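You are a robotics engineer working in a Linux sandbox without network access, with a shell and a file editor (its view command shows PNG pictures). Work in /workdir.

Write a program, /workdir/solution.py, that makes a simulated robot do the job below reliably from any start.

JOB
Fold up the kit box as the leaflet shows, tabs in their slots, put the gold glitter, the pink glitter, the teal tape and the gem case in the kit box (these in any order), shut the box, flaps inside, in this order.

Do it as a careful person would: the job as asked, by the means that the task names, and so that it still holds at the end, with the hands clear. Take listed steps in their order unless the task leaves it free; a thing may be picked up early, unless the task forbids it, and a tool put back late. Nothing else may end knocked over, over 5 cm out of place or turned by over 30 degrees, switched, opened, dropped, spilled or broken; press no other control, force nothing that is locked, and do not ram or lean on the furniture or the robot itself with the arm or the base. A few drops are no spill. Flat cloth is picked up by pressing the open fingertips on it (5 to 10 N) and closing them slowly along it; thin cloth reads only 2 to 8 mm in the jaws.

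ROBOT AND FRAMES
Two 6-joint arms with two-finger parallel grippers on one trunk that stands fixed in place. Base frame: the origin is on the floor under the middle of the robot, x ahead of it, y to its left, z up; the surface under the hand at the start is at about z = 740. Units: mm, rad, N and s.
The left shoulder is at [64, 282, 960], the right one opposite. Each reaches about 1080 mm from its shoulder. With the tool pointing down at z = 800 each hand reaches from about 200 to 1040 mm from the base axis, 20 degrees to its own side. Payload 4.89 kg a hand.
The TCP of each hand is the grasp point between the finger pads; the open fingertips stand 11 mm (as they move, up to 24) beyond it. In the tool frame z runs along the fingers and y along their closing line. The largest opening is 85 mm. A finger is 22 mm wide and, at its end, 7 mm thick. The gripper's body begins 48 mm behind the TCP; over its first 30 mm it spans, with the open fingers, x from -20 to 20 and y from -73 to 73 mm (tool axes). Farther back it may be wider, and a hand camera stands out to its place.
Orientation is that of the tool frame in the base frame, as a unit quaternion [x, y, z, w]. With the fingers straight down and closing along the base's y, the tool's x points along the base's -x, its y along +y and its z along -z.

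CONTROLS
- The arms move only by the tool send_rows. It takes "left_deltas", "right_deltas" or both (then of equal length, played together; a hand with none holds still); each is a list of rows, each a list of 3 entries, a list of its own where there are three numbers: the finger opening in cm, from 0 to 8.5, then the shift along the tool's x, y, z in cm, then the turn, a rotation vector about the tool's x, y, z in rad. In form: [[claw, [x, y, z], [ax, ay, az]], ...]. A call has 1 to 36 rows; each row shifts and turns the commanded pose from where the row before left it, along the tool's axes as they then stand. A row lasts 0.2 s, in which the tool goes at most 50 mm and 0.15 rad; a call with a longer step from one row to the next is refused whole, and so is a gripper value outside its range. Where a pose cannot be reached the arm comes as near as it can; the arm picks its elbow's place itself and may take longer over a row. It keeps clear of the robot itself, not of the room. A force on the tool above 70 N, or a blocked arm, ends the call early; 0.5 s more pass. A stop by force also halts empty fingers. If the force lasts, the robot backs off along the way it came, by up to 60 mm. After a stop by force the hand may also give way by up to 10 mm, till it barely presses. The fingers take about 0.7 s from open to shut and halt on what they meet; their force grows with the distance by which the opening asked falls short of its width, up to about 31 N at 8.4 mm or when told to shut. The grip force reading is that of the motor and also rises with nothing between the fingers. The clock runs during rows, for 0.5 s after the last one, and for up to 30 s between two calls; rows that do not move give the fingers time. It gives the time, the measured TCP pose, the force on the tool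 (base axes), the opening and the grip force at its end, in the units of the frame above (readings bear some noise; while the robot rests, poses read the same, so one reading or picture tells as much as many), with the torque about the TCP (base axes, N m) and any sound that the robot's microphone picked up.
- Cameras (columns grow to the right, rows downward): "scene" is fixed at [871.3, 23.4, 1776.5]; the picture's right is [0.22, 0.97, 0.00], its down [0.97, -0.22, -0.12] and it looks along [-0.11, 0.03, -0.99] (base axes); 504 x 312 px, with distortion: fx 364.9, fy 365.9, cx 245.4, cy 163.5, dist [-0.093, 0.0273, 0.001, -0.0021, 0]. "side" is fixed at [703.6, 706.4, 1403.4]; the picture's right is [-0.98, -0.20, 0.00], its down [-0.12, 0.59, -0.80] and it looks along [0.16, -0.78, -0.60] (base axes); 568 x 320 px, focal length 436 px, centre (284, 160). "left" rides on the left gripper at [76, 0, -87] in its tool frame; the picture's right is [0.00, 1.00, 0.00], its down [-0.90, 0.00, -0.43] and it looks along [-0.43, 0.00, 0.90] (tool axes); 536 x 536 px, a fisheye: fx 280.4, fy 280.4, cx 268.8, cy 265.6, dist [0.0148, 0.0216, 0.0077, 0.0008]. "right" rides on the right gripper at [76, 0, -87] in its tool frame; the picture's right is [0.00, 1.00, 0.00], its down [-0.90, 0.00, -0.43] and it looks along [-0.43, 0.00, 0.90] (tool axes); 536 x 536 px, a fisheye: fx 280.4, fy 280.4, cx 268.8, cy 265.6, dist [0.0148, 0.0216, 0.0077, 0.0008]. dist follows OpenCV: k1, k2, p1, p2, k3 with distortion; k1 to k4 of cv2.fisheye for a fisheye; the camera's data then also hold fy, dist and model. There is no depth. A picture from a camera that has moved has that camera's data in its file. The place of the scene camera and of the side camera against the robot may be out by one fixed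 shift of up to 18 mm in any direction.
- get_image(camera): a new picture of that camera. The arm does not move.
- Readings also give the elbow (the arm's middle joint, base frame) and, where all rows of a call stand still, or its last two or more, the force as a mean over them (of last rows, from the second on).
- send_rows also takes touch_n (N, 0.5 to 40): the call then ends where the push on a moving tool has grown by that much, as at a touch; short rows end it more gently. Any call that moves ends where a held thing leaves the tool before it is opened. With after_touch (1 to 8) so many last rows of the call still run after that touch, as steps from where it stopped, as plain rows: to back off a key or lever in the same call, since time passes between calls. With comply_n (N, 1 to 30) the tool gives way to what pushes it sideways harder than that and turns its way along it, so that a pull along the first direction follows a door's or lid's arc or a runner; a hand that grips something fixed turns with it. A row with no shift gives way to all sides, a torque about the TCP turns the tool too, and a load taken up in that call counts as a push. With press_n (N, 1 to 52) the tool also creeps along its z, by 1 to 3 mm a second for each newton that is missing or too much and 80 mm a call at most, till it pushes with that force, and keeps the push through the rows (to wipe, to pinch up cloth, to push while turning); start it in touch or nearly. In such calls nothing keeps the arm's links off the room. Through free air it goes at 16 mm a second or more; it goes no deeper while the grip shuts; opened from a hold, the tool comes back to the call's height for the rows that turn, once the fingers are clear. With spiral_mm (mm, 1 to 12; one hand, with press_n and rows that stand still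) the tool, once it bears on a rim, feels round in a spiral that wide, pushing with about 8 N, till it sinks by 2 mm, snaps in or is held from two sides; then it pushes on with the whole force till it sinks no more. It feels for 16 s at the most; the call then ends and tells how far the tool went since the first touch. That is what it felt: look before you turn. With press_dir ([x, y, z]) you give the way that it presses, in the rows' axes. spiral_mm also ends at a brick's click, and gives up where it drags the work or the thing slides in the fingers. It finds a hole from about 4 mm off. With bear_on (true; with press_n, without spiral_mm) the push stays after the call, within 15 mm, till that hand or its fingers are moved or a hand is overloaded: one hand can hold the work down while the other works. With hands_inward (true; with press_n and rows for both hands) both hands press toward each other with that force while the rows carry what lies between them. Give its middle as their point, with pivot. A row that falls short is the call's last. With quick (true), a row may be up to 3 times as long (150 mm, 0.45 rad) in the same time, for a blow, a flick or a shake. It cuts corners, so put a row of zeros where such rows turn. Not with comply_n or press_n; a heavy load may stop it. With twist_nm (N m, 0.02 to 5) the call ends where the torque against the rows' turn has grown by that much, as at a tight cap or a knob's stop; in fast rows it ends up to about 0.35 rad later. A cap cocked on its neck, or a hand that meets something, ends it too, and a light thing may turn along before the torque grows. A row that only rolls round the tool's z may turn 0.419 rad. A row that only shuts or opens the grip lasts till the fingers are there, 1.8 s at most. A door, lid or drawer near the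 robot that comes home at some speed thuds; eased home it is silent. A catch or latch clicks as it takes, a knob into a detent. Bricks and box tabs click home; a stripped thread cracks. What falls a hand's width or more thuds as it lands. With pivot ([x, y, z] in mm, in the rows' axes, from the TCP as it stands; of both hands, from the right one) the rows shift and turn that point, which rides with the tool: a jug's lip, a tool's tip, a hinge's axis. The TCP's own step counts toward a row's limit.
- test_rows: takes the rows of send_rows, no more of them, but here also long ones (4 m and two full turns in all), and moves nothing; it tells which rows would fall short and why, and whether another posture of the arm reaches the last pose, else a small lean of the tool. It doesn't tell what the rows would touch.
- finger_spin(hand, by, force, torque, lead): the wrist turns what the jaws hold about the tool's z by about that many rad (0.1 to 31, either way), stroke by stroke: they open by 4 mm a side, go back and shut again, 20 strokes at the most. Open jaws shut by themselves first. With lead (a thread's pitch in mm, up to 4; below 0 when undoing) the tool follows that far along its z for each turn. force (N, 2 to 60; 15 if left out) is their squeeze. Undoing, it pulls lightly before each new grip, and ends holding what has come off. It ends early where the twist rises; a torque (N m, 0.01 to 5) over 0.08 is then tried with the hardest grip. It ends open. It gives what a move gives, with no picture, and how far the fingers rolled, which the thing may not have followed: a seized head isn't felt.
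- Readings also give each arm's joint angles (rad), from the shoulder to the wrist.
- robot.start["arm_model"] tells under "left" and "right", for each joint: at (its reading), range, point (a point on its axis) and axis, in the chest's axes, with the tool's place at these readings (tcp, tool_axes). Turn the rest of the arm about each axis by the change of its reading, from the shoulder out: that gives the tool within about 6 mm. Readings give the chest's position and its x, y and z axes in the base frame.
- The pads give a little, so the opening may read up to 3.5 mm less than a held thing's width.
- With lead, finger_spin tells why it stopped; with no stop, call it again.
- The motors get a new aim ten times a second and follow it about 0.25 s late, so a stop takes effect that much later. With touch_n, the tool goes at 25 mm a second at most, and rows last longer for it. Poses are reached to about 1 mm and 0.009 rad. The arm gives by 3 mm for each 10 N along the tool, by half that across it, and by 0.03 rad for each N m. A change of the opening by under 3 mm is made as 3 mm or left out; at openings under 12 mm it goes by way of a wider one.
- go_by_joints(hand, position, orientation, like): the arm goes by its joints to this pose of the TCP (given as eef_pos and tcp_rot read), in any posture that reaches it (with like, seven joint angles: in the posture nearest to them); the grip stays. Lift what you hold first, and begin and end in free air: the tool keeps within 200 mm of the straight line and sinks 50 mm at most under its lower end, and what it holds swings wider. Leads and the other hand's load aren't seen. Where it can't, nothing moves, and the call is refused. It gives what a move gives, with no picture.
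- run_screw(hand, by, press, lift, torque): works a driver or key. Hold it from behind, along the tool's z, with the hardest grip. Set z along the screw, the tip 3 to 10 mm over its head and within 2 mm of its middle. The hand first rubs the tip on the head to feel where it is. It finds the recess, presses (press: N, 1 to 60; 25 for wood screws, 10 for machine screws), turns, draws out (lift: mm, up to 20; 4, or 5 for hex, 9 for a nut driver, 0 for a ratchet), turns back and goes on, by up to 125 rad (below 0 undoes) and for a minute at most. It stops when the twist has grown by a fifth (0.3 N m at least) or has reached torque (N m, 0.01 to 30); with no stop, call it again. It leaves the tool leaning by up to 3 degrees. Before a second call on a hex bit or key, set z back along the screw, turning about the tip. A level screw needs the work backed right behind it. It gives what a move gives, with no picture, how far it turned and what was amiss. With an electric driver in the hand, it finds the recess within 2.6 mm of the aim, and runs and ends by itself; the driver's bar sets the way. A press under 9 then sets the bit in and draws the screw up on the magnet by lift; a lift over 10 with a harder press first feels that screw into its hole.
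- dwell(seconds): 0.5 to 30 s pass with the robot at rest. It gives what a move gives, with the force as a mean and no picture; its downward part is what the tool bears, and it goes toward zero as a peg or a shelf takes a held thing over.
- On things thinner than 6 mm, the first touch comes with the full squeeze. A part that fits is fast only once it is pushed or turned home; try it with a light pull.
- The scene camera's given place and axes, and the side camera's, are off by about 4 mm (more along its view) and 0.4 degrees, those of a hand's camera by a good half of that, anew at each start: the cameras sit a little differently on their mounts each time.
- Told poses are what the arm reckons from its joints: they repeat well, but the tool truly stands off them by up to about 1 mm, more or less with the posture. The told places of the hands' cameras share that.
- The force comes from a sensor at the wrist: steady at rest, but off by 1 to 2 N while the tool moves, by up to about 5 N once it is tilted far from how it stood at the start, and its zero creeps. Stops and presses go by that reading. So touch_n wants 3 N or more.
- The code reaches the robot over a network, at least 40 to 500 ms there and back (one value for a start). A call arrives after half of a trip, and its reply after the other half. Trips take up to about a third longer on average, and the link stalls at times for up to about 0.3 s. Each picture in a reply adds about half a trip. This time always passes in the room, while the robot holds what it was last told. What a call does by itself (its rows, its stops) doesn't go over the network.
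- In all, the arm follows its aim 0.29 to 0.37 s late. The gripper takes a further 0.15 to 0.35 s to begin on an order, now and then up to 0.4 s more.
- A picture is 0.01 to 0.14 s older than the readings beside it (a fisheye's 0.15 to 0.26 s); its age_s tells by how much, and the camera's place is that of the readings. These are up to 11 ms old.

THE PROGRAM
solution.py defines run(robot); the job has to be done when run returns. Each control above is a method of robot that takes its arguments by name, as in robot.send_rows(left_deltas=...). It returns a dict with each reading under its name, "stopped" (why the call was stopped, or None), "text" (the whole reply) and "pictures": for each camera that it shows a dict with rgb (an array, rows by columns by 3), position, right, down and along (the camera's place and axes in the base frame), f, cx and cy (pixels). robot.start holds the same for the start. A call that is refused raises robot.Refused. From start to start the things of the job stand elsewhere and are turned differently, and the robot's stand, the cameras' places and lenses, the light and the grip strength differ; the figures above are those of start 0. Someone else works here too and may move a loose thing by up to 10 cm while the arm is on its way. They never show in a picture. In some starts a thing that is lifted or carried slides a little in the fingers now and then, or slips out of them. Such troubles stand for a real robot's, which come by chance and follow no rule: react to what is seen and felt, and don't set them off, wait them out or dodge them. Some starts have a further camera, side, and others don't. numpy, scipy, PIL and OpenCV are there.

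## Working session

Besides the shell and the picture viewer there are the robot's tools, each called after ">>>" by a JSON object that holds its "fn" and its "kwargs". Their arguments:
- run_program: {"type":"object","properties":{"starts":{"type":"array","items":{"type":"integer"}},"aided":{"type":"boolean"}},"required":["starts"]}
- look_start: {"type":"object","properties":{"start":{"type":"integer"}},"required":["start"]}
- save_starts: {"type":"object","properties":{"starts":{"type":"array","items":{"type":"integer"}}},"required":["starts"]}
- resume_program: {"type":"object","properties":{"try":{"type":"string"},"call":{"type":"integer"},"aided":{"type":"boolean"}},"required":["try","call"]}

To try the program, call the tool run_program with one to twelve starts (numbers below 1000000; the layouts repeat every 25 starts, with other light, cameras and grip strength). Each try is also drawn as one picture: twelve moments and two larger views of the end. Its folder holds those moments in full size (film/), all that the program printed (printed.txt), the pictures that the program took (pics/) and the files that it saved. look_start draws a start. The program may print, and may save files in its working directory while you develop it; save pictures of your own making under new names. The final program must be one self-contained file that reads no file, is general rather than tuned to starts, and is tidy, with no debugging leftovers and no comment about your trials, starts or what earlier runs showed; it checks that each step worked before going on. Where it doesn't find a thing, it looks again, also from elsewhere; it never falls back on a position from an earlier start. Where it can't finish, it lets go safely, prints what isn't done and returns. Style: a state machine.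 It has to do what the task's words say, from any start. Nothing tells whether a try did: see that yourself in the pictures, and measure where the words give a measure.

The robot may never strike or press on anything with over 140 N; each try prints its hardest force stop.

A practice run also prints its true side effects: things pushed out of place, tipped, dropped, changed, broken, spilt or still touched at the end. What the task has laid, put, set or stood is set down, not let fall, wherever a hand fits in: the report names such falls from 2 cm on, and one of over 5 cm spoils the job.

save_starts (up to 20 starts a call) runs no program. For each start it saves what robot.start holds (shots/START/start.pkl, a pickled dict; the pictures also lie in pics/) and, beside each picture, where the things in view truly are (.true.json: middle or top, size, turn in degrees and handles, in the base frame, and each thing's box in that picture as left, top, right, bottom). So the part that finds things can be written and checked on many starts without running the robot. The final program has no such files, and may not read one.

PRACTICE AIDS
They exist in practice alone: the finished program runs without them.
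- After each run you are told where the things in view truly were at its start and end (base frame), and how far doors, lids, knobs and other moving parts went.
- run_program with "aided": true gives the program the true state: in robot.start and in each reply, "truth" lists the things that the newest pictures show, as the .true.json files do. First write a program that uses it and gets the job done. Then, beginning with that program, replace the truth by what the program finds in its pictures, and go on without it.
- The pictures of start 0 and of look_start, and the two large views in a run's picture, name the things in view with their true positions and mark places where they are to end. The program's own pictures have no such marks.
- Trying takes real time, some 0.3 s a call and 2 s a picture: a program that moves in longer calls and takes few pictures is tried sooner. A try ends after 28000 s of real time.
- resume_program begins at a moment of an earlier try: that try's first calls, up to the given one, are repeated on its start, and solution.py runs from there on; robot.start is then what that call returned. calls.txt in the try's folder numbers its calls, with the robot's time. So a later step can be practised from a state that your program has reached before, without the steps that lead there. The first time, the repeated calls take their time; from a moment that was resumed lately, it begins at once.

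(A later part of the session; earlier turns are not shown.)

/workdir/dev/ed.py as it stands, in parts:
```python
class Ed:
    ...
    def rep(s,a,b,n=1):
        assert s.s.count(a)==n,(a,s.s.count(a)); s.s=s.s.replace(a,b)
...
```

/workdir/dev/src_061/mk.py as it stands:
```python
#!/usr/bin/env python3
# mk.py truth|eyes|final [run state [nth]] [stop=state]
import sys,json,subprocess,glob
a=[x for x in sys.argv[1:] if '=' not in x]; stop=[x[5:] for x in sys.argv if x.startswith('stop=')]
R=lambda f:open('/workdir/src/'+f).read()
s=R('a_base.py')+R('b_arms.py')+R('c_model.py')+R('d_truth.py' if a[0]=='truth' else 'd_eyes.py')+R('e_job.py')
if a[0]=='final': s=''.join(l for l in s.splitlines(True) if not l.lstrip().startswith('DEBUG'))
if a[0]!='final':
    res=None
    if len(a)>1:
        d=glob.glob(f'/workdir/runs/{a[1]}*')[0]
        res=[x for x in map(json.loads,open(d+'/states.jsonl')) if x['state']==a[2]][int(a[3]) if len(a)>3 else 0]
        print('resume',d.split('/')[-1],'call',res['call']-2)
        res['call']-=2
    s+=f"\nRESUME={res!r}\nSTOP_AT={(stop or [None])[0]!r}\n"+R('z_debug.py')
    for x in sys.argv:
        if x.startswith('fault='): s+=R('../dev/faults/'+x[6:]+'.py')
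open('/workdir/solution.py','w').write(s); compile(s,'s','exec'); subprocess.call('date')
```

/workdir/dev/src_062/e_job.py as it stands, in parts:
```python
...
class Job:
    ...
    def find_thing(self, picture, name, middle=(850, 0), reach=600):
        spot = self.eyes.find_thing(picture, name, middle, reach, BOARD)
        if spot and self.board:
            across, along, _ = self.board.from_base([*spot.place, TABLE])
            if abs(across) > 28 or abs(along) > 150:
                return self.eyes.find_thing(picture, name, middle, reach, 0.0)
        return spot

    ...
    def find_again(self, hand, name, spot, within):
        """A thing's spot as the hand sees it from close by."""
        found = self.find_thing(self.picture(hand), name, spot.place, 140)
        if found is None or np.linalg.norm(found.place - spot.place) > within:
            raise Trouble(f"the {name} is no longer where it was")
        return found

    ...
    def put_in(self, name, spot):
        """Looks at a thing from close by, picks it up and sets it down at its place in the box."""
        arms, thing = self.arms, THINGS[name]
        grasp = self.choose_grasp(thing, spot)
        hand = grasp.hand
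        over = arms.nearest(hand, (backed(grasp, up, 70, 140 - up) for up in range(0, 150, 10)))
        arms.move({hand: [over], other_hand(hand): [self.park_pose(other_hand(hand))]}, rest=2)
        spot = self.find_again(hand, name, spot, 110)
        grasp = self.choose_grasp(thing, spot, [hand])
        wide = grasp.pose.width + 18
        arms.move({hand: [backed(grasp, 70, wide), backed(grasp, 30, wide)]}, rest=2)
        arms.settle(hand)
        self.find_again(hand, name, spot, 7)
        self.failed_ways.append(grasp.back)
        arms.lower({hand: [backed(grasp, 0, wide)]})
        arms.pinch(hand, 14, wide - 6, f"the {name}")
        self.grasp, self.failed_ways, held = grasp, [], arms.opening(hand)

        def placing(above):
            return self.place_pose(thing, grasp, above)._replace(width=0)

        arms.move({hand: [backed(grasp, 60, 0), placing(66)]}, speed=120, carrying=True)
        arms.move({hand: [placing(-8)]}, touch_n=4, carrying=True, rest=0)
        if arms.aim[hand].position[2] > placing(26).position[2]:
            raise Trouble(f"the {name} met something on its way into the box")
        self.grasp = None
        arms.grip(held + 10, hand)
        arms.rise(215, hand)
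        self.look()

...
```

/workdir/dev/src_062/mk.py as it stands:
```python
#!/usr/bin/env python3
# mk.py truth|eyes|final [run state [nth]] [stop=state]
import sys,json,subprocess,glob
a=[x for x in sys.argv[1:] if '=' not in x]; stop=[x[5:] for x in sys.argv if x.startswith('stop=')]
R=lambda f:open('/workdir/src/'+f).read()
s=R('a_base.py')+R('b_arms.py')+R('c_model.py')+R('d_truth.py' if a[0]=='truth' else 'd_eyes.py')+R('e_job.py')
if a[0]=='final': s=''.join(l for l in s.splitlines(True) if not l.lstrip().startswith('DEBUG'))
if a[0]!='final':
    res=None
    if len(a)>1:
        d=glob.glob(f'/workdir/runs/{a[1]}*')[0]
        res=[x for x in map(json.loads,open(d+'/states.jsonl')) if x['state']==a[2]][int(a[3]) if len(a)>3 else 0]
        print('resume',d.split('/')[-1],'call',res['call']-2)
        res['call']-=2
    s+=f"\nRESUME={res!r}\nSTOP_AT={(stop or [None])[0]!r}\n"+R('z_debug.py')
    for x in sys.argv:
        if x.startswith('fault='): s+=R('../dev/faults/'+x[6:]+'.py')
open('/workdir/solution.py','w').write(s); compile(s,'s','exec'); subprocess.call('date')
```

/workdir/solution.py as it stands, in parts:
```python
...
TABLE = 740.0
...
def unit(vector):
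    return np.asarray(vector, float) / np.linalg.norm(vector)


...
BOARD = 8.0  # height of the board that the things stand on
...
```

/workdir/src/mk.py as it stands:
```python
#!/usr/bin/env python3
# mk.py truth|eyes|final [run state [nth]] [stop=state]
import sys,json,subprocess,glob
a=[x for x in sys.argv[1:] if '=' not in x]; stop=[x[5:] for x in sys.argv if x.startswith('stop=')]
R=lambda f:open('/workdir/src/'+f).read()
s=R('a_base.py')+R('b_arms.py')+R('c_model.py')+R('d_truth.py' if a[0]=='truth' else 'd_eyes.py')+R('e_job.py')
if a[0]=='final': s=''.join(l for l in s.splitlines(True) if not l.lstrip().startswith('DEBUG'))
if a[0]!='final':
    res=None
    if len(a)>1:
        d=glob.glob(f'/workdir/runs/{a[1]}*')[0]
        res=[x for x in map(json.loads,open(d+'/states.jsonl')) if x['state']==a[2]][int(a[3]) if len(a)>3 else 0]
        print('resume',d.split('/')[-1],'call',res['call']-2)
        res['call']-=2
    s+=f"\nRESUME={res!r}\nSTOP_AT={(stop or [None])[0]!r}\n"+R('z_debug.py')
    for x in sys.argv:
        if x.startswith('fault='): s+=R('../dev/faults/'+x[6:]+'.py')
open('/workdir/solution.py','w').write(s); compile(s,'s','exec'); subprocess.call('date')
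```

```bash
cd /workdir/src; python3 - <<'E'
exec(open('/workdir/dev/ed.py').read())
with Ed('e_job.py') as e:
    e.rep('''        """A thing's spot as the hand sees it from close by."""
        found = self.find_thing(self.picture(hand), name, spot.place, 140)
        if found is None or np.linalg.norm(found.place - spot.place) > within:
''','''        """A thing's spot as the hand sees it from close by. Its shift is taken across the line of
        sight, since a low view tells distance poorly."""
        picture = self.picture(hand)
        found = self.find_thing(picture, name, spot.place, 140)
        sight = unit([*spot.place, TABLE + BOARD] - np.array(picture["position"]))
        if not found or np.linalg.norm(np.cross([*found.place - spot.place, 0], sight)) > within:
''')
    e.rep('self.find_again(hand, name, spot, 7)','self.find_again(hand, name, spot, 6)')
E
grep -n -A12 "def find_again" e_job.py; ./mk.py final; awk 'length>100' ../solution.py | wc -l; python3 -m pyflakes ../solution.py 2>&1 | head
```

```text
101:    def find_again(self, hand, name, spot, within):
102-        """A thing's spot as the hand sees it from close by. Its shift is taken across the line of
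103-        sight, since a low view tells distance poorly."""
104-        picture = self.picture(hand)
105-        found = self.find_thing(picture, name, spot.place, 140)
106-        sight = unit([*spot.place, TABLE + BOARD] - np.array(picture["position"]))
107-        if not found or np.linalg.norm(np.cross([*found.place - spot.place, 0], sight)) > within:
108-            raise Trouble(f"the {name} is no longer where it was")
109-        return found
110-
111-    def tip(self, hand):
112-        return self.box.from_base(self.arms.tip(hand))
113-
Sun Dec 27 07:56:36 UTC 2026
0
python3.13: No module named pyflakes
```

>>> {"fn": "run_program", "kwargs": {"starts": [112,113,114,115,116,117,118,119,120,121,122,123]}}

```text
start 112: the program ran to its end; ended at 886 s after 366 calls; force stops 0; side effects: none; picture: runs/063_start112/film.png
truly, at the start (base frame, mm): kit box middle [775.0, -196.0, 741.0], turned -154.0 degrees; gold glitter middle [975.0, -99.0, 758.0], turned 95.0 degrees; kit box inside top [775.0, -198.0, 743.0], turned -154.0 degrees; pink glitter middle [963.0, 50.0, 758.0], turned 95.0 degrees; teal tape middle [969.0, -25.0, 757.0], turned 95.0 degrees; gem case middle [956.0, 130.0, 757.0], turned 95.0 degrees; kit box right side middle [674.0, -245.0, 741.0], turned to -0.0 degrees (shut 90.0, open 0.0); kit box right back ear middle [714.0, -327.0, 741.0], turned to 0.0 degrees (shut 90.0, open 0.0); kit box right front ear middle [634.0, -162.0, 741.0], turned to -0.0 degrees (shut 90.0, open 0.0); kit box right lid wing middle [763.0, -403.0, 741.0], turned to 0.0 degrees (shut 90.0, open 0.0); kit box back wall middle [815.0, -279.0, 741.0], turned to -0.0 degrees (shut 90.0, open 0.0); kit box front wall middle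 [734.0, -114.0, 741.0], turned to -0.0 degrees (shut 90.0, open 0.0); kit box wall top middle [722.0, -88.0, 741.0], turned to -0.0 degrees (shut 90.0, open 0.0); kit box lid middle [852.0, -357.0, 741.0], turned to -0.0 degrees (shut 90.0, open 0.0); kit box inner wall middle [710.0, -63.0, 741.0], turned to -0.0 degrees (shut 90.0, open 0.0)
truly, at the end (base frame, mm): kit box middle [748.0, 109.0, 741.0], turned 180.0 degrees; gold glitter middle [751.0, 128.0, 753.0], turned -180.0 degrees; kit box inside top [748.0, 107.0, 743.0], turned 180.0 degrees; pink glitter middle [749.0, 77.0, 753.0], turned -180.0 degrees; teal tape middle [798.0, 99.0, 752.0], turned -90.0 degrees; gem case middle [704.0, 99.0, 752.0], turned 90.0 degrees; kit box wall top middle [748.0, 172.0, 791.0], turned to 92.4 degrees (shut 90.0, open 0.0); kit box lid middle [748.0, 101.0, 791.0], turned to 92.6 degrees (shut 90.0, open 0.0); kit box lid flap middle [748.0, 164.0, 771.0], turned to 87.0 degrees (shut 90.0, open 0.0); kit box front wall middle [748.0, 175.0, 767.0], turned to 89.4 degrees (shut 90.0, open 0.0); kit box inner wall middle [748.0, 168.0, 767.0], turned to 86.8 degrees (shut 90.0, open 0.0); kit box right front ear middle [691.0, 172.0, 767.0], turned to 89.6 degrees (shut 90.0, open 0.0); kit box back wall middle [748.0, 41.0, 767.0], turned to 87.5 degrees (shut 90.0, open 0.0); kit box left front ear middle [805.0, 172.0, 767.0], turned to 89.6 degrees (shut 90.0, open 0.0); kit box right back ear middle [689.0, 45.0, 767.0], turned to 89.4 degrees (shut 90.0, open 0.0); kit box left back ear middle [806.0, 45.0, 767.0], turned to 89.4 degrees (shut 90.0, open 0.0)
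truly, parts that move: kit box right side turns from 90 (shut) to 0 (open) degrees: -0 at the start, -0 to 145.2 on the way, 89.7 at the end; kit box right back ear turns from 90 (shut) to 0 (open) degrees: 0 at the start, -25.2 to 151.9 on the way, 89.4 at the end; kit box right front ear turns from 90 (shut) to 0 (open) degrees: -0 at the start, -25.2 to 150.1 on the way, 89.6 at the end; kit box right lid wing turns from 90 (shut) to 0 (open) degrees: 0 at the start, 0 to 158.6 on the way, 90 at the end; kit box back wall turns from 90 (shut) to 0 (open) degrees: -0 at the start, -1.5 to 90.5 on the way, 87.5 at the end; kit box front wall turns from 90 (shut) to 0 (open) degrees: -0 at the start, -0 to 90.8 on the way, 89.4 at the end; kit box wall top turns from 90 (shut) to 0 (open) degrees: -0 at the start, -0 to 95.1 on the way, 92.4 at the end; kit box lid turns from 90 (shut) to 0 (open) degrees: -0 at the start, -0.3 to 92.6 on the way, 92.6 at the end
The box is folded, packed and shut.

start 113: the program ran to its end; ended at 817 s after 368 calls; force stops 0; side effects: none; picture: runs/063_start113/film.png
truly, at the start (base frame, mm): kit box middle [729.0, -75.0, 741.0], turned 178.0 degrees; gold glitter middle [954.0, 116.0, 758.0], turned -88.0 degrees; kit box inside top [729.0, -76.0, 743.0], turned 178.0 degrees; pink glitter middle [959.0, -34.0, 758.0], turned -88.0 degrees; teal tape middle [956.0, 41.0, 757.0], turned -88.0 degrees; gem case middle [962.0, -114.0, 757.0], turned -88.0 degrees; kit box right lid wing middle [622.0, -252.0, 741.0], turned to 0.0 degrees (shut 90.0, open 0.0); kit box right back ear middle [614.0, -162.0, 741.0], turned to 0.0 degrees (shut 90.0, open 0.0); kit box right side middle [617.0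, -71.0, 741.0], turned to -0.0 degrees (shut 90.0, open 0.0); kit box lid middle [723.0, -253.0, 741.0], turned to -0.0 degrees (shut 90.0, open 0.0); kit box back wall middle [726.0, -166.0, 741.0], turned to -0.0 degrees (shut 90.0, open 0.0); kit box lid flap middle [720.0, -335.0, 741.0], turned to 0.0 degrees (shut 90.0, open 0.0); kit box inner wall middle [734.0, 73.0, 741.0], turned to -0.0 degrees (shut 90.0, open 0.0); kit box right front ear middle [620.0, 21.0, 741.0], turned to -0.0 degrees (shut 90.0, open 0.0); kit box wall top middle [733.0, 45.0, 741.0], turned to -0.0 degrees (shut 90.0, open 0.0); kit box front wall middle [732.0, 17.0, 741.0], turned to -0.0 degrees (shut 90.0, open 0.0)
truly, at the end (base frame, mm): kit box middle [747.0, 108.0, 741.0], turned -180.0 degrees; gold glitter middle [750.0, 126.0, 753.0], turned 1.0 degrees; kit box inside top [747.0, 107.0, 743.0], turned -180.0 degrees; pink glitter middle [751.0, 77.0, 753.0], turned 1.0 degrees; teal tape middle [798.0, 101.0, 752.0], turned -89.0 degrees; gem case middle [700.0, 102.0, 752.0], turned 90.0 degrees; kit box wall top middle [747.0, 172.0, 791.0], turned to 92.5 degrees (shut 90.0, open 0.0); kit box lid middle [747.0, 101.0, 791.0], turned to 93.2 degrees (shut 90.0, open 0.0); kit box lid flap middle [747.0, 164.0, 769.0], turned to 86.5 degrees (shut 90.0, open 0.0); kit box front wall middle [747.0, 175.0, 767.0], turned to 89.4 degrees (shut 90.0, open 0.0); kit box inner wall middle [747.0, 168.0, 767.0], turned to 86.7 degrees (shut 90.0, open 0.0); kit box right front ear middle [690.0, 172.0, 767.0], turned to 89.6 degrees (shut 90.0, open 0.0); kit box back wall middle [748.0, 41.0, 767.0], turned to 87.5 degrees (shut 90.0, open 0.0); kit box left front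 ear middle [805.0, 172.0, 767.0], turned to 89.6 degrees (shut 90.0, open 0.0); kit box right back ear middle [689.0, 45.0, 767.0], turned to 89.4 degrees (shut 90.0, open 0.0); kit box left back ear middle [806.0, 45.0, 767.0], turned to 89.4 degrees (shut 90.0, open 0.0)
truly, parts that move: kit box right lid wing turns from 90 (shut) to 0 (open) degrees: 0 at the start, 0 to 159.6 on the way, 90.5 at the end; kit box right back ear turns from 90 (shut) to 0 (open) degrees: 0 at the start, -25.5 to 152 on the way, 89.4 at the end; kit box right side turns from 90 (shut) to 0 (open) degrees: -0 at the start, -0 to 145.3 on the way, 89.8 at the end; kit box lid turns from 90 (shut) to 0 (open) degrees: -0 at the start, -0.3 to 93.2 on the way, 93.2 at the end; kit box back wall turns from 90 (shut) to 0 (open) degrees: -0 at the start, -1.7 to 90.5 on the way, 87.5 at the end; kit box lid flap turns from 90 (shut) to 0 (open) degrees: 0 at the start, 0 to 114.4 on the way, 86.5 at the end; kit box inner wall turns from 90 (shut) to 0 (open) degrees: -0 at the start, -0 to 123.7 on the way, 86.7 at the end; kit box right front ear turns from 90 (shut) to 0 (open) degrees: -0 at the start, -25.6 to 146.8 on the way, 89.6 at the end
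The box is folded, packed and shut.

start 114: the program ran to its end; ended at 816 s after 386 calls; force stops 0; side effects: none; picture: runs/063_start114/film.png
truly, at the start (base frame, mm): kit box middle [754.0, 87.0, 741.0], turned 1.0 degrees; gold glitter middle [970.0, 95.0, 758.0], turned -91.0 degrees; kit box inside top [754.0, 89.0, 743.0], turned 1.0 degrees; pink glitter middle [967.0, -55.0, 758.0], turned -91.0 degrees; teal tape middle [969.0, 20.0, 757.0], turned -91.0 degrees; gem case middle [966.0, -135.0, 757.0], turned -91.0 degrees; kit box left lid wing middle [651.0, 266.0, 741.0], turned to 0.0 degrees (shut 90.0, open 0.0); kit box lid flap middle [750.0, 347.0, 741.0], turned to 0.0 degrees (shut 90.0, open 0.0); kit box left back ear middle [641.0, 176.0, 741.0], turned to 0.0 degrees (shut 90.0, open 0.0); kit box lid middle [751.0, 265.0, 741.0], turned to -0.0 degrees (shut 90.0, open 0.0); kit box inner wall middle [757.0, -61.0, 741.0], turned to -0.0 degrees (shut 90.0, open 0.0); kit box back wall middle [753.0, 179.0, 741.0], turned to -0.0 degrees (shut 90.0, open 0.0); kit box wall top middle [756.0, -33.0, 741.0], turned to -0.0 degrees (shut 90.0, open 0.0); kit box left side middle [643.0, 85.0, 741.0], turned to -0.0 degrees (shut 90.0, open 0.0); kit box right lid wing middle [852.0, 270.0, 741.0], turned to 0.0 degrees (shut 90.0, open 0.0); kit box left front ear middle [644.0, -8.0, 741.0], turned to -0.0 degrees (shut 90.0, open 0.0)
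truly, at the end (base frame, mm): kit box middle [745.0, -107.0, 741.0], turned 0.0 degrees; gold glitter middle [748.0, -132.0, 753.0], turned -179.0 degrees; kit box inside top [745.0, -106.0, 743.0], turned 0.0 degrees; pink glitter middle [746.0, -77.0, 753.0], turned -179.0 degrees; teal tape middle [793.0, -104.0, 752.0], turned 106.0 degrees; gem case middle [698.0, -103.0, 752.0], turned -89.0 degrees; kit box wall top middle [745.0, -171.0, 791.0], turned to 92.4 degrees (shut 90.0, open 0.0); kit box lid middle [745.0, -100.0, 791.0], turned to 93.0 degrees (shut 90.0, open 0.0); kit box lid flap middle [745.0, -163.0, 770.0], turned to 86.7 degrees (shut 90.0, open 0.0); kit box front wall middle [745.0, -174.0, 767.0], turned to 89.4 degrees (shut 90.0, open 0.0); kit box inner wall middle [745.0, -167.0, 767.0], turned to 86.8 degrees (shut 90.0, open 0.0); kit box left front ear middle [688.0, -171.0, 767.0], turned to 89.6 degrees (shut 90.0, open 0.0); kit box back wall middle [745.0, -40.0, 767.0], turned to 87.5 degrees (shut 90.0, open 0.0); kit box right front ear middle [803.0, -171.0, 767.0], turned to 89.6 degrees (shut 90.0, open 0.0); kit box left back ear middle [686.0, -44.0, 767.0], turned to 89.4 degrees (shut 90.0, open 0.0); kit box right back ear middle [803.0, -44.0, 767.0], turned to 89.4 degrees (shut 90.0, open 0.0)
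truly, parts that move: kit box left lid wing turns from 90 (shut) to 0 (open) degrees: 0 at the start, 0 to 158.4 on the way, 89.9 at the end; kit box lid flap turns from 90 (shut) to 0 (open) degrees: 0 at the start, 0 to 112.4 on the way, 86.7 at the end; kit box left back ear turns from 90 (shut) to 0 (open) degrees: 0 at the start, -27.8 to 151.8 on the way, 89.4 at the end; kit box lid turns from 90 (shut) to 0 (open) degrees: -0 at the start, -0.3 to 93 on the way, 93 at the end; kit box inner wall turns from 90 (shut) to 0 (open) degrees: -0 at the start, -0 to 127.6 on the way, 86.8 at the end; kit box back wall turns from 90 (shut) to 0 (open) degrees: -0 at the start, -1.2 to 90.5 on the way, 87.5 at the end; kit box wall top turns from 90 (shut) to 0 (open) degrees: -0 at the start, -0 to 95.1 on the way, 92.4 at the end; kit box left side turns from 90 (shut) to 0 (open) degrees: -0 at the start, -0 to 146.1 on the way, 89.8 at the end
pack: stopped in row 5 (left hand): the held thing left the tool; the commanded pose is now the measured one
The box is folded, packed and shut.

start 115: the program ran to its end; ended at 876 s after 382 calls; force stops 0; side effects: none; picture: runs/063_start115/film.png
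truly, at the start (base frame, mm): kit box middle [759.0, -45.0, 741.0], turned -147.0 degrees; gold glitter middle [991.0, 196.0, 758.0], turned -88.0 degrees; kit box inside top [760.0, -46.0, 743.0], turned -147.0 degrees; pink glitter middle [995.0, 47.0, 758.0], turned -88.0 degrees; teal tape middle [993.0, 121.0, 757.0], turned -88.0 degrees; gem case middle [997.0, -33.0, 757.0], turned -88.0 degrees; kit box inner wall middle [677.0, 79.0, 741.0], turned to -0.0 degrees (shut 90.0, open 0.0); kit box right side middle [665.0, -106.0, 741.0], turned to -0.0 degrees (shut 90.0, open 0.0); kit box wall top middle [692.0, 56.0, 741.0], turned to -0.0 degrees (shut 90.0, open 0.0); kit box right back ear middle [716.0, -182.0, 741.0], turned to 0.0 degrees (shut 90.0, open 0.0); kit box right front ear middle [615.0, -29.0, 741.0], turned to -0.0 degrees (shut 90.0, open 0.0); kit box front wall middle [708.0, 32.0, 741.0], turned to -0.0 degrees (shut 90.0, open 0.0); kit box left front ear middle [801.0, 94.0, 741.0], turned to -0.0 degrees (shut 90.0, open 0.0); kit box right lid wing middle [774.0, -251.0, 741.0], turned to 0.0 degrees (shut 90.0, open 0.0); kit box back wall middle [809.0, -121.0, 741.0], turned to -0.0 degrees (shut 90.0, open 0.0)
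truly, at the end (base frame, mm): kit box middle [746.0, 108.0, 741.0], turned -180.0 degrees; gold glitter middle [750.0, 133.0, 753.0], turned 0.0 degrees; kit box inside top [746.0, 107.0, 743.0], turned -180.0 degrees; pink glitter middle [748.0, 80.0, 753.0], turned 0.0 degrees; teal tape middle [797.0, 103.0, 752.0], turned -89.0 degrees; gem case middle [700.0, 102.0, 752.0], turned 90.0 degrees; kit box wall top middle [746.0, 172.0, 791.0], turned to 92.5 degrees (shut 90.0, open 0.0); kit box lid middle [746.0, 101.0, 792.0], turned to 92.0 degrees (shut 90.0, open 0.0); kit box lid flap middle [746.0, 164.0, 772.0], turned to 87.5 degrees (shut 90.0, open 0.0); kit box front wall middle [746.0, 175.0, 767.0], turned to 89.4 degrees (shut 90.0, open 0.0); kit box inner wall middle [746.0, 168.0, 767.0], turned to 86.7 degrees (shut 90.0, open 0.0); kit box right front ear middle [689.0, 172.0, 767.0], turned to 89.6 degrees (shut 90.0, open 0.0); kit box back wall middle [747.0, 41.0, 767.0], turned to 87.4 degrees (shut 90.0, open 0.0); kit box left front ear middle [804.0, 172.0, 767.0], turned to 89.6 degrees (shut 90.0, open 0.0); kit box right back ear middle [688.0, 45.0, 767.0], turned to 89.4 degrees (shut 90.0, open 0.0); kit box left back ear middle [805.0, 45.0, 767.0], turned to 89.4 degrees (shut 90.0, open 0.0)
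truly, parts that move: kit box inner wall turns from 90 (shut) to 0 (open) degrees: -0 at the start, -0 to 124.2 on the way, 86.7 at the end; kit box right side turns from 90 (shut) to 0 (open) degrees: -0 at the start, -0 to 146.5 on the way, 89.8 at the end; kit box wall top turns from 90 (shut) to 0 (open) degrees: -0 at the start, -0 to 95.1 on the way, 92.5 at the end; kit box right back ear turns from 90 (shut) to 0 (open) degrees: 0 at the start, -27.9 to 150.6 on the way, 89.4 at the end; kit box right front ear turns from 90 (shut) to 0 (open) degrees: -0 at the start, -27.9 to 149 on the way, 89.6 at the end; kit box front wall turns from 90 (shut) to 0 (open) degrees: -0 at the start, -0.2 to 90.8 on the way, 89.4 at the end; kit box left front ear turns from 90 (shut) to 0 (open) degrees: -0 at the start, -24.8 to 143.6 on the way, 89.6 at the end; kit box right lid wing turns from 90 (shut) to 0 (open) degrees: 0 at the start, 0 to 157.6 on the way, 89.9 at the end
The box is folded, packed and shut.

start 116: the program ran to its end; ended at 845 s after 367 calls; force stops 0; side effects: none; picture: runs/063_start116/film.png
truly, at the start (base frame, mm): kit box middle [754.0, -62.0, 741.0], turned 6.0 degrees; gold glitter middle [958.0, 119.0, 758.0], turned -87.0 degrees; kit box inside top [754.0, -60.0, 743.0], turned 6.0 degrees; pink glitter middle [965.0, -31.0, 758.0], turned -87.0 degrees; teal tape middle [961.0, 44.0, 757.0], turned -87.0 degrees; gem case middle [969.0, -110.0, 757.0], turned -87.0 degrees; kit box left lid wing middle [636.0, 108.0, 741.0], turned to 0.0 degrees (shut 90.0, open 0.0); kit box left back ear middle [634.0, 18.0, 741.0], turned to 0.0 degrees (shut 90.0, open 0.0); kit box lid flap middle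 [728.0, 197.0, 741.0], turned to 0.0 degrees (shut 90.0, open 0.0); kit box lid middle [736.0, 115.0, 741.0], turned to -0.0 degrees (shut 90.0, open 0.0); kit box back wall middle [745.0, 29.0, 741.0], turned to -0.0 degrees (shut 90.0, open 0.0); kit box inner wall middle [769.0, -209.0, 741.0], turned to -0.0 degrees (shut 90.0, open 0.0); kit box left side middle [643.0, -73.0, 741.0], turned to -0.0 degrees (shut 90.0, open 0.0); kit box left front ear middle [652.0, -165.0, 741.0], turned to -0.0 degrees (shut 90.0, open 0.0); kit box wall top middle [766.0, -182.0, 741.0], turned to -0.0 degrees (shut 90.0, open 0.0); kit box front wall middle [763.0, -153.0, 741.0], turned to -0.0 degrees (shut 90.0, open 0.0)
truly, at the end (base frame, mm): kit box middle [746.0, -109.0, 741.0], turned 0.0 degrees; gold glitter middle [748.0, -128.0, 753.0], turned -179.0 degrees; kit box inside top [746.0, -107.0, 743.0], turned 0.0 degrees; pink glitter middle [747.0, -76.0, 753.0], turned -172.0 degrees; teal tape middle [797.0, -101.0, 752.0], turned 106.0 degrees; gem case middle [700.0, -103.0, 752.0], turned -90.0 degrees; kit box wall top middle [746.0, -172.0, 791.0], turned to 92.4 degrees (shut 90.0, open 0.0); kit box lid middle [746.0, -102.0, 792.0], turned to 92.0 degrees (shut 90.0, open 0.0); kit box lid flap middle [746.0, -164.0, 772.0], turned to 87.5 degrees (shut 90.0, open 0.0); kit box front wall middle [746.0, -176.0, 767.0], turned to 89.4 degrees (shut 90.0, open 0.0); kit box inner wall middle [746.0, -169.0, 767.0], turned to 86.8 degrees (shut 90.0, open 0.0); kit box left front ear middle [689.0, -172.0, 767.0], turned to 89.6 degrees (shut 90.0, open 0.0); kit box back wall middle [746.0, -41.0, 767.0], turned to 87.4 degrees (shut 90.0, open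 0.0); kit box right front ear middle [803.0, -172.0, 767.0], turned to 89.6 degrees (shut 90.0, open 0.0); kit box left back ear middle [687.0, -46.0, 767.0], turned to 89.5 degrees (shut 90.0, open 0.0); kit box right back ear middle [804.0, -45.0, 767.0], turned to 89.4 degrees (shut 90.0, open 0.0)
truly, parts that move: kit box left lid wing turns from 90 (shut) to 0 (open) degrees: 0 at the start, 0 to 157.1 on the way, 90.3 at the end; kit box left back ear turns from 90 (shut) to 0 (open) degrees: 0 at the start, -25.2 to 153.1 on the way, 89.5 at the end; kit box lid flap turns from 90 (shut) to 0 (open) degrees: 0 at the start, 0 to 113.8 on the way, 87.5 at the end; kit box lid turns from 90 (shut) to 0 (open) degrees: -0 at the start, -0.3 to 92 on the way, 92 at the end; kit box back wall turns from 90 (shut) to 0 (open) degrees: -0 at the start, -1.3 to 90.5 on the way, 87.4 at the end; kit box inner wall turns from 90 (shut) to 0 (open) degrees: -0 at the start, -0 to 123.4 on the way, 86.8 at the end; kit box left side turns from 90 (shut) to 0 (open) degrees: -0 at the start, -0 to 145.2 on the way, 89.8 at the end; kit box left front ear turns from 90 (shut) to 0 (open) degrees: -0 at the start, -25.2 to 147.6 on the way, 89.6 at the end
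The box is folded, packed and shut.

start 117: the program ran to its end; ended at 833 s after 370 calls; force stops 0; side effects: none; picture: runs/063_start117/film.png
truly, at the start (base frame, mm): kit box middle [756.0, -118.0, 741.0], turned -8.0 degrees; gold glitter middle [990.0, 96.0, 758.0], turned -88.0 degrees; kit box inside top [757.0, -116.0, 743.0], turned -8.0 degrees; pink glitter middle [995.0, -54.0, 758.0], turned -88.0 degrees; teal tape middle [993.0, 21.0, 757.0], turned -88.0 degrees; gem case middle [998.0, -134.0, 757.0], turned -88.0 degrees; kit box left front ear middle [634.0, -195.0, 741.0], turned to -0.0 degrees (shut 90.0, open 0.0); kit box inner wall middle [737.0, -265.0, 741.0], turned to -0.0 degrees (shut 90.0, open 0.0); kit box wall top middle [740.0, -237.0, 741.0], turned to -0.0 degrees (shut 90.0, open 0.0); kit box front wall middle [744.0, -209.0, 741.0], turned to -0.0 degrees (shut 90.0, open 0.0); kit box left side middle [646.0, -103.0, 741.0], turned to -0.0 degrees (shut 90.0, open 0.0); kit box left lid wing middle [681.0, 75.0, 741.0], turned to 0.0 degrees (shut 90.0, open 0.0); kit box left back ear middle [658.0, -12.0, 741.0], turned to 0.0 degrees (shut 90.0, open 0.0); kit box right front ear middle [855.0, -224.0, 741.0], turned to -0.0 degrees (shut 90.0, open 0.0); kit box lid flap middle [791.0, 140.0, 741.0], turned to 0.0 degrees (shut 90.0, open 0.0); kit box lid middle [780.0, 59.0, 741.0], turned to -0.0 degrees (shut 90.0, open 0.0)
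truly, at the end (base frame, mm): kit box middle [747.0, -109.0, 741.0], turned 0.0 degrees; gold glitter middle [750.0, -131.0, 753.0], turned 178.0 degrees; kit box inside top [747.0, -107.0, 743.0], turned 0.0 degrees; pink glitter middle [748.0, -83.0, 753.0], turned 179.0 degrees; teal tape middle [800.0, -106.0, 752.0], turned 89.0 degrees; gem case middle [705.0, -106.0, 752.0], turned -90.0 degrees; kit box wall top middle [746.0, -172.0, 791.0], turned to 92.4 degrees (shut 90.0, open 0.0); kit box lid middle [747.0, -102.0, 790.0], turned to 93.9 degrees (shut 90.0, open 0.0); kit box front wall middle [746.0, -176.0, 767.0], turned to 89.4 degrees (shut 90.0, open 0.0); kit box lid flap middle [746.0, -164.0, 768.0], turned to 85.8 degrees (shut 90.0, open 0.0); kit box inner wall middle [746.0, -169.0, 767.0], turned to 86.8 degrees (shut 90.0, open 0.0); kit box left front ear middle [689.0, -172.0, 767.0], turned to 89.6 degrees (shut 90.0, open 0.0); kit box back wall middle [747.0, -41.0, 767.0], turned to 87.6 degrees (shut 90.0, open 0.0); kit box right front ear middle [804.0, -172.0, 767.0], turned to 89.6 degrees (shut 90.0, open 0.0); kit box left back ear middle [688.0, -45.0, 767.0], turned to 89.4 degrees (shut 90.0, open 0.0); kit box right back ear middle [805.0, -45.0, 767.0], turned to 89.4 degrees (shut 90.0, open 0.0)
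truly, parts that move: kit box left front ear turns from 90 (shut) to 0 (open) degrees: -0 at the start, -26.4 to 146.9 on the way, 89.6 at the end; kit box inner wall turns from 90 (shut) to 0 (open) degrees: -0 at the start, -0 to 124.3 on the way, 86.8 at the end; kit box wall top turns from 90 (shut) to 0 (open) degrees: -0 at the start, -0 to 95.1 on the way, 92.4 at the end; kit box front wall turns from 90 (shut) to 0 (open) degrees: -0 at the start, -0.2 to 90.7 on the way, 89.4 at the end; kit box left side turns from 90 (shut) to 0 (open) degrees: -0 at the start, -0 to 145.6 on the way, 89.8 at the end; kit box left lid wing turns from 90 (shut) to 0 (open) degrees: 0 at the start, 0 to 158.9 on the way, 90.6 at the end; kit box left back ear turns from 90 (shut) to 0 (open) degrees: 0 at the start, -26.4 to 153.7 on the way, 89.4 at the end; kit box right front ear turns from 90 (shut) to 0 (open) degrees: -0 at the start, -22.7 to 144.8 on the way, 89.6 at the end
The box is folded, packed and shut.

start 118: the program ran to its end; ended at 865 s after 366 calls; force stops 0; side effects: none; picture: runs/063_start118/film.png
truly, at the start (base frame, mm): kit box middle [775.0, -107.0, 741.0], turned 11.0 degrees; gold glitter middle [982.0, 116.0, 758.0], turned -89.0 degrees; kit box inside top [774.0, -105.0, 743.0], turned 11.0 degrees; pink glitter middle [985.0, -34.0, 758.0], turned -89.0 degrees; teal tape middle [983.0, 41.0, 757.0], turned -89.0 degrees; gem case middle [986.0, -114.0, 757.0], turned -89.0 degrees; kit box left front ear middle [683.0, -219.0, 741.0], turned to -0.0 degrees (shut 90.0, open 0.0); kit box inner wall middle [803.0, -252.0, 741.0], turned to -0.0 degrees (shut 90.0, open 0.0); kit box wall top middle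 [798.0, -225.0, 741.0], turned to -0.0 degrees (shut 90.0, open 0.0); kit box left side middle [665.0, -128.0, 741.0], turned to -0.0 degrees (shut 90.0, open 0.0); kit box front wall middle [792.0, -197.0, 741.0], turned to -0.0 degrees (shut 90.0, open 0.0); kit box left back ear middle [648.0, -39.0, 741.0], turned to 0.0 degrees (shut 90.0, open 0.0); kit box left lid wing middle [641.0, 52.0, 741.0], turned to 0.0 degrees (shut 90.0, open 0.0); kit box lid flap middle [725.0, 149.0, 741.0], turned to 0.0 degrees (shut 90.0, open 0.0); kit box right front ear middle [902.0, -176.0, 741.0], turned to -0.0 degrees (shut 90.0, open 0.0); kit box lid middle [740.0, 68.0, 741.0], turned to -0.0 degrees (shut 90.0, open 0.0)
truly, at the end (base frame, mm): kit box middle [746.0, -108.0, 741.0], turned 0.0 degrees; gold glitter middle [748.0, -129.0, 753.0], turned -180.0 degrees; kit box inside top [746.0, -107.0, 743.0], turned 0.0 degrees; pink glitter middle [746.0, -76.0, 753.0], turned -179.0 degrees; teal tape middle [798.0, -102.0, 752.0], turned 91.0 degrees; gem case middle [700.0, -101.0, 752.0], turned -90.0 degrees; kit box wall top middle [746.0, -172.0, 791.0], turned to 92.5 degrees (shut 90.0, open 0.0); kit box lid middle [746.0, -101.0, 791.0], turned to 92.9 degrees (shut 90.0, open 0.0); kit box lid flap middle [746.0, -164.0, 770.0], turned to 86.8 degrees (shut 90.0, open 0.0); kit box front wall middle [746.0, -175.0, 767.0], turned to 89.4 degrees (shut 90.0, open 0.0); kit box inner wall middle [746.0, -168.0, 767.0], turned to 86.6 degrees (shut 90.0, open 0.0); kit box left front ear middle [689.0, -172.0, 767.0], turned to 89.6 degrees (shut 90.0, open 0.0); kit box back wall middle [746.0, -41.0, 767.0], turned to 87.5 degrees (shut 90.0,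 open 0.0); kit box right front ear middle [803.0, -172.0, 767.0], turned to 89.6 degrees (shut 90.0, open 0.0); kit box left back ear middle [688.0, -45.0, 767.0], turned to 89.4 degrees (shut 90.0, open 0.0); kit box right back ear middle [805.0, -45.0, 767.0], turned to 89.4 degrees (shut 90.0, open 0.0)
truly, parts that move: kit box left front ear turns from 90 (shut) to 0 (open) degrees: -0 at the start, -27.9 to 149.6 on the way, 89.6 at the end; kit box inner wall turns from 90 (shut) to 0 (open) degrees: -0 at the start, -0 to 125.5 on the way, 86.6 at the end; kit box wall top turns from 90 (shut) to 0 (open) degrees: -0 at the start, -0 to 95.1 on the way, 92.5 at the end; kit box left side turns from 90 (shut) to 0 (open) degrees: -0 at the start, -0 to 146.7 on the way, 89.8 at the end; kit box front wall turns from 90 (shut) to 0 (open) degrees: -0 at the start, -0.2 to 90.8 on the way, 89.4 at the end; kit box left back ear turns from 90 (shut) to 0 (open) degrees: 0 at the start, -27.9 to 151 on the way, 89.4 at the end; kit box left lid wing turns from 90 (shut) to 0 (open) degrees: 0 at the start, 0 to 156.5 on the way, 90.2 at the end; kit box lid flap turns from 90 (shut) to 0 (open) degrees: 0 at the start, 0 to 113.1 on the way, 86.8 at the end
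The box is folded, packed and shut.

start 119: the program ran to its end; ended at 894 s after 373 calls; force stops 0; side effects: none; picture: runs/063_start119/film.png
truly, at the start (base frame, mm): kit box middle [767.0, -54.0, 741.0], turned 20.0 degrees; gold glitter middle [954.0, 117.0, 758.0], turned -88.0 degrees; kit box inside top [767.0, -52.0, 743.0], turned 20.0 degrees; pink glitter middle [959.0, -33.0, 758.0], turned -88.0 degrees; teal tape middle [956.0, 42.0, 757.0], turned -88.0 degrees; gem case middle [961.0, -113.0, 757.0], turned -88.0 degrees; kit box left front ear middle [693.0, -178.0, 741.0], turned to -0.0 degrees (shut 90.0, open 0.0); kit box lid flap middle [680.0, 191.0, 741.0], turned to 0.0 degrees (shut 90.0, open 0.0); kit box left side middle [662.0, -91.0, 741.0], turned to -0.0 degrees (shut 90.0, open 0.0); kit box inner wall middle [817.0, -193.0, 741.0], turned to -0.0 degrees (shut 90.0, open 0.0); kit box wall top middle [808.0, -167.0, 741.0], turned to -0.0 degrees (shut 90.0, open 0.0); kit box front wall middle [798.0, -140.0, 741.0], turned to -0.0 degrees (shut 90.0, open 0.0); kit box lid middle [708.0, 114.0, 741.0], turned to -0.0 degrees (shut 90.0, open 0.0); kit box right lid wing middle [802.0, 151.0, 741.0], turned to 0.0 degrees (shut 90.0, open 0.0); kit box left lid wing middle [612.0, 83.0, 741.0], turned to 0.0 degrees (shut 90.0, open 0.0); kit box left back ear middle [632.0, -5.0, 741.0], turned to 0.0 degrees (shut 90.0, open 0.0)
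truly, at the end (base frame, mm): kit box middle [748.0, -109.0, 741.0], turned 0.0 degrees; gold glitter middle [750.0, -129.0, 753.0], turned -179.0 degrees; kit box inside top [748.0, -107.0, 743.0], turned 0.0 degrees; pink glitter middle [748.0, -79.0, 753.0], turned -179.0 degrees; teal tape middle [797.0, -102.0, 752.0], turned 90.0 degrees; gem case middle [700.0, -103.0, 752.0], turned -90.0 degrees; kit box wall top middle [748.0, -173.0, 791.0], turned to 92.6 degrees (shut 90.0, open 0.0); kit box lid middle [748.0, -102.0, 790.0], turned to 94.0 degrees (shut 90.0, open 0.0); kit box front wall middle [748.0, -176.0, 767.0], turned to 89.4 degrees (shut 90.0, open 0.0); kit box lid flap middle [748.0, -164.0, 767.0], turned to 85.7 degrees (shut 90.0, open 0.0); kit box inner wall middle [748.0, -169.0, 767.0], turned to 86.5 degrees (shut 90.0, open 0.0); kit box left front ear middle [690.0, -172.0, 767.0], turned to 89.6 degrees (shut 90.0, open 0.0); kit box back wall middle [748.0, -41.0, 767.0], turned to 87.6 degrees (shut 90.0, open 0.0); kit box right front ear middle [805.0, -172.0, 767.0], turned to 89.6 degrees (shut 90.0, open 0.0); kit box left back ear middle [689.0, -45.0, 767.0], turned to 89.4 degrees (shut 90.0, open 0.0); kit box right back ear middle [806.0, -46.0, 767.0], turned to 89.4 degrees (shut 90.0, open 0.0)
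truly, parts that move: kit box left front ear turns from 90 (shut) to 0 (open) degrees: -0 at the start, -27.4 to 149.6 on the way, 89.6 at the end; kit box lid flap turns from 90 (shut) to 0 (open) degrees: 0 at the start, 0 to 114.4 on the way, 85.7 at the end; kit box left side turns from 90 (shut) to 0 (open) degrees: -0 at the start, -0 to 146 on the way, 89.8 at the end; kit box inner wall turns from 90 (shut) to 0 (open) degrees: -0 at the start, -0 to 124.9 on the way, 86.5 at the end; kit box wall top turns from 90 (shut) to 0 (open) degrees: -0 at the start, -0.5 to 95.1 on the way, 92.6 at the end; kit box front wall turns from 90 (shut) to 0 (open) degrees: -0 at the start, -0.2 to 90.6 on the way, 89.4 at the end; kit box lid turns from 90 (shut) to 0 (open) degrees: -0 at the start, -0.3 to 94 on the way, 94 at the end; kit box right lid wing turns from 90 (shut) to 0 (open) degrees: 0 at the start, 0 to 158.6 on the way, 94.1 at the end
The box is folded, packed and shut.

start 120: the program ran to its end; ended at 827 s after 368 calls; force stops 0; side effects: none; picture: runs/063_start120/film.png
truly, at the start (base frame, mm): kit box middle [771.0, 28.0, 741.0], turned 24.0 degrees; gold glitter middle [987.0, 184.0, 758.0], turned -94.0 degrees; kit box inside top [770.0, 30.0, 743.0], turned 24.0 degrees; pink glitter middle [977.0, 34.0, 758.0], turned -94.0 degrees; teal tape middle [982.0, 109.0, 757.0], turned -94.0 degrees; gem case middle [972.0, -46.0, 757.0], turned -94.0 degrees; kit box lid flap middle [666.0, 266.0, 741.0], turned to 0.0 degrees (shut 90.0, open 0.0); kit box left front ear middle [707.0, -101.0, 741.0], turned to -0.0 degrees (shut 90.0, open 0.0); kit box left side middle [669.0, -17.0, 741.0], turned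 to -0.0 degrees (shut 90.0, open 0.0); kit box right lid wing middle [790.0, 235.0, 741.0], turned to 0.0 degrees (shut 90.0, open 0.0); kit box lid middle [699.0, 191.0, 741.0], turned to -0.0 degrees (shut 90.0, open 0.0); kit box left back ear middle [632.0, 67.0, 741.0], turned to 0.0 degrees (shut 90.0, open 0.0); kit box left lid wing middle [606.0, 153.0, 741.0], turned to 0.0 degrees (shut 90.0, open 0.0); kit box front wall middle [808.0, -56.0, 741.0], turned to -0.0 degrees (shut 90.0, open 0.0); kit box wall top middle [820.0, -82.0, 741.0], turned to -0.0 degrees (shut 90.0, open 0.0); kit box right back ear middle [836.0, 157.0, 741.0], turned to 0.0 degrees (shut 90.0, open 0.0)
truly, at the end (base frame, mm): kit box middle [746.0, -109.0, 741.0], turned 0.0 degrees; gold glitter middle [749.0, -128.0, 753.0], turned 179.0 degrees; kit box inside top [746.0, -107.0, 743.0], turned 0.0 degrees; pink glitter middle [749.0, -76.0, 753.0], turned 179.0 degrees; teal tape middle [797.0, -101.0, 752.0], turned 89.0 degrees; gem case middle [705.0, -101.0, 752.0], turned -90.0 degrees; kit box wall top middle [746.0, -172.0, 791.0], turned to 92.5 degrees (shut 90.0, open 0.0); kit box lid middle [746.0, -102.0, 791.0], turned to 92.8 degrees (shut 90.0, open 0.0); kit box lid flap middle [746.0, -164.0, 770.0], turned to 86.9 degrees (shut 90.0, open 0.0); kit box front wall middle [746.0, -176.0, 767.0], turned to 89.4 degrees (shut 90.0, open 0.0); kit box inner wall middle [746.0, -168.0, 767.0], turned to 86.7 degrees (shut 90.0, open 0.0); kit box left front ear middle [689.0, -172.0, 767.0], turned to 89.6 degrees (shut 90.0, open 0.0); kit box back wall middle [746.0, -41.0, 767.0], turned to 87.5 degrees (shut 90.0, open 0.0); kit box right front ear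 middle [804.0, -172.0, 767.0], turned to 89.6 degrees (shut 90.0, open 0.0); kit box left back ear middle [688.0, -45.0, 767.0], turned to 89.4 degrees (shut 90.0, open 0.0); kit box right back ear middle [805.0, -45.0, 767.0], turned to 89.4 degrees (shut 90.0, open 0.0)
truly, parts that move: kit box lid flap turns from 90 (shut) to 0 (open) degrees: 0 at the start, 0 to 113.4 on the way, 86.9 at the end; kit box left front ear turns from 90 (shut) to 0 (open) degrees: -0 at the start, -24.6 to 148 on the way, 89.6 at the end; kit box left side turns from 90 (shut) to 0 (open) degrees: -0 at the start, -0 to 144.9 on the way, 89.8 at the end; kit box right lid wing turns from 90 (shut) to 0 (open) degrees: 0 at the start, 0 to 158.2 on the way, 93.9 at the end; kit box lid turns from 90 (shut) to 0 (open) degrees: -0 at the start, -0.3 to 92.8 on the way, 92.8 at the end; kit box left back ear turns from 90 (shut) to 0 (open) degrees: 0 at the start, -24.5 to 152 on the way, 89.4 at the end; kit box left lid wing turns from 90 (shut) to 0 (open) degrees: 0 at the start, 0 to 157.6 on the way, 90.1 at the end; kit box front wall turns from 90 (shut) to 0 (open) degrees: -0 at the start, -0.1 to 90.6 on the way, 89.4 at the end
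The box is folded, packed and shut.

start 121: the program ran to its end; ended at 924 s after 376 calls; force stops 0; side effects: none; picture: runs/063_start121/film.png
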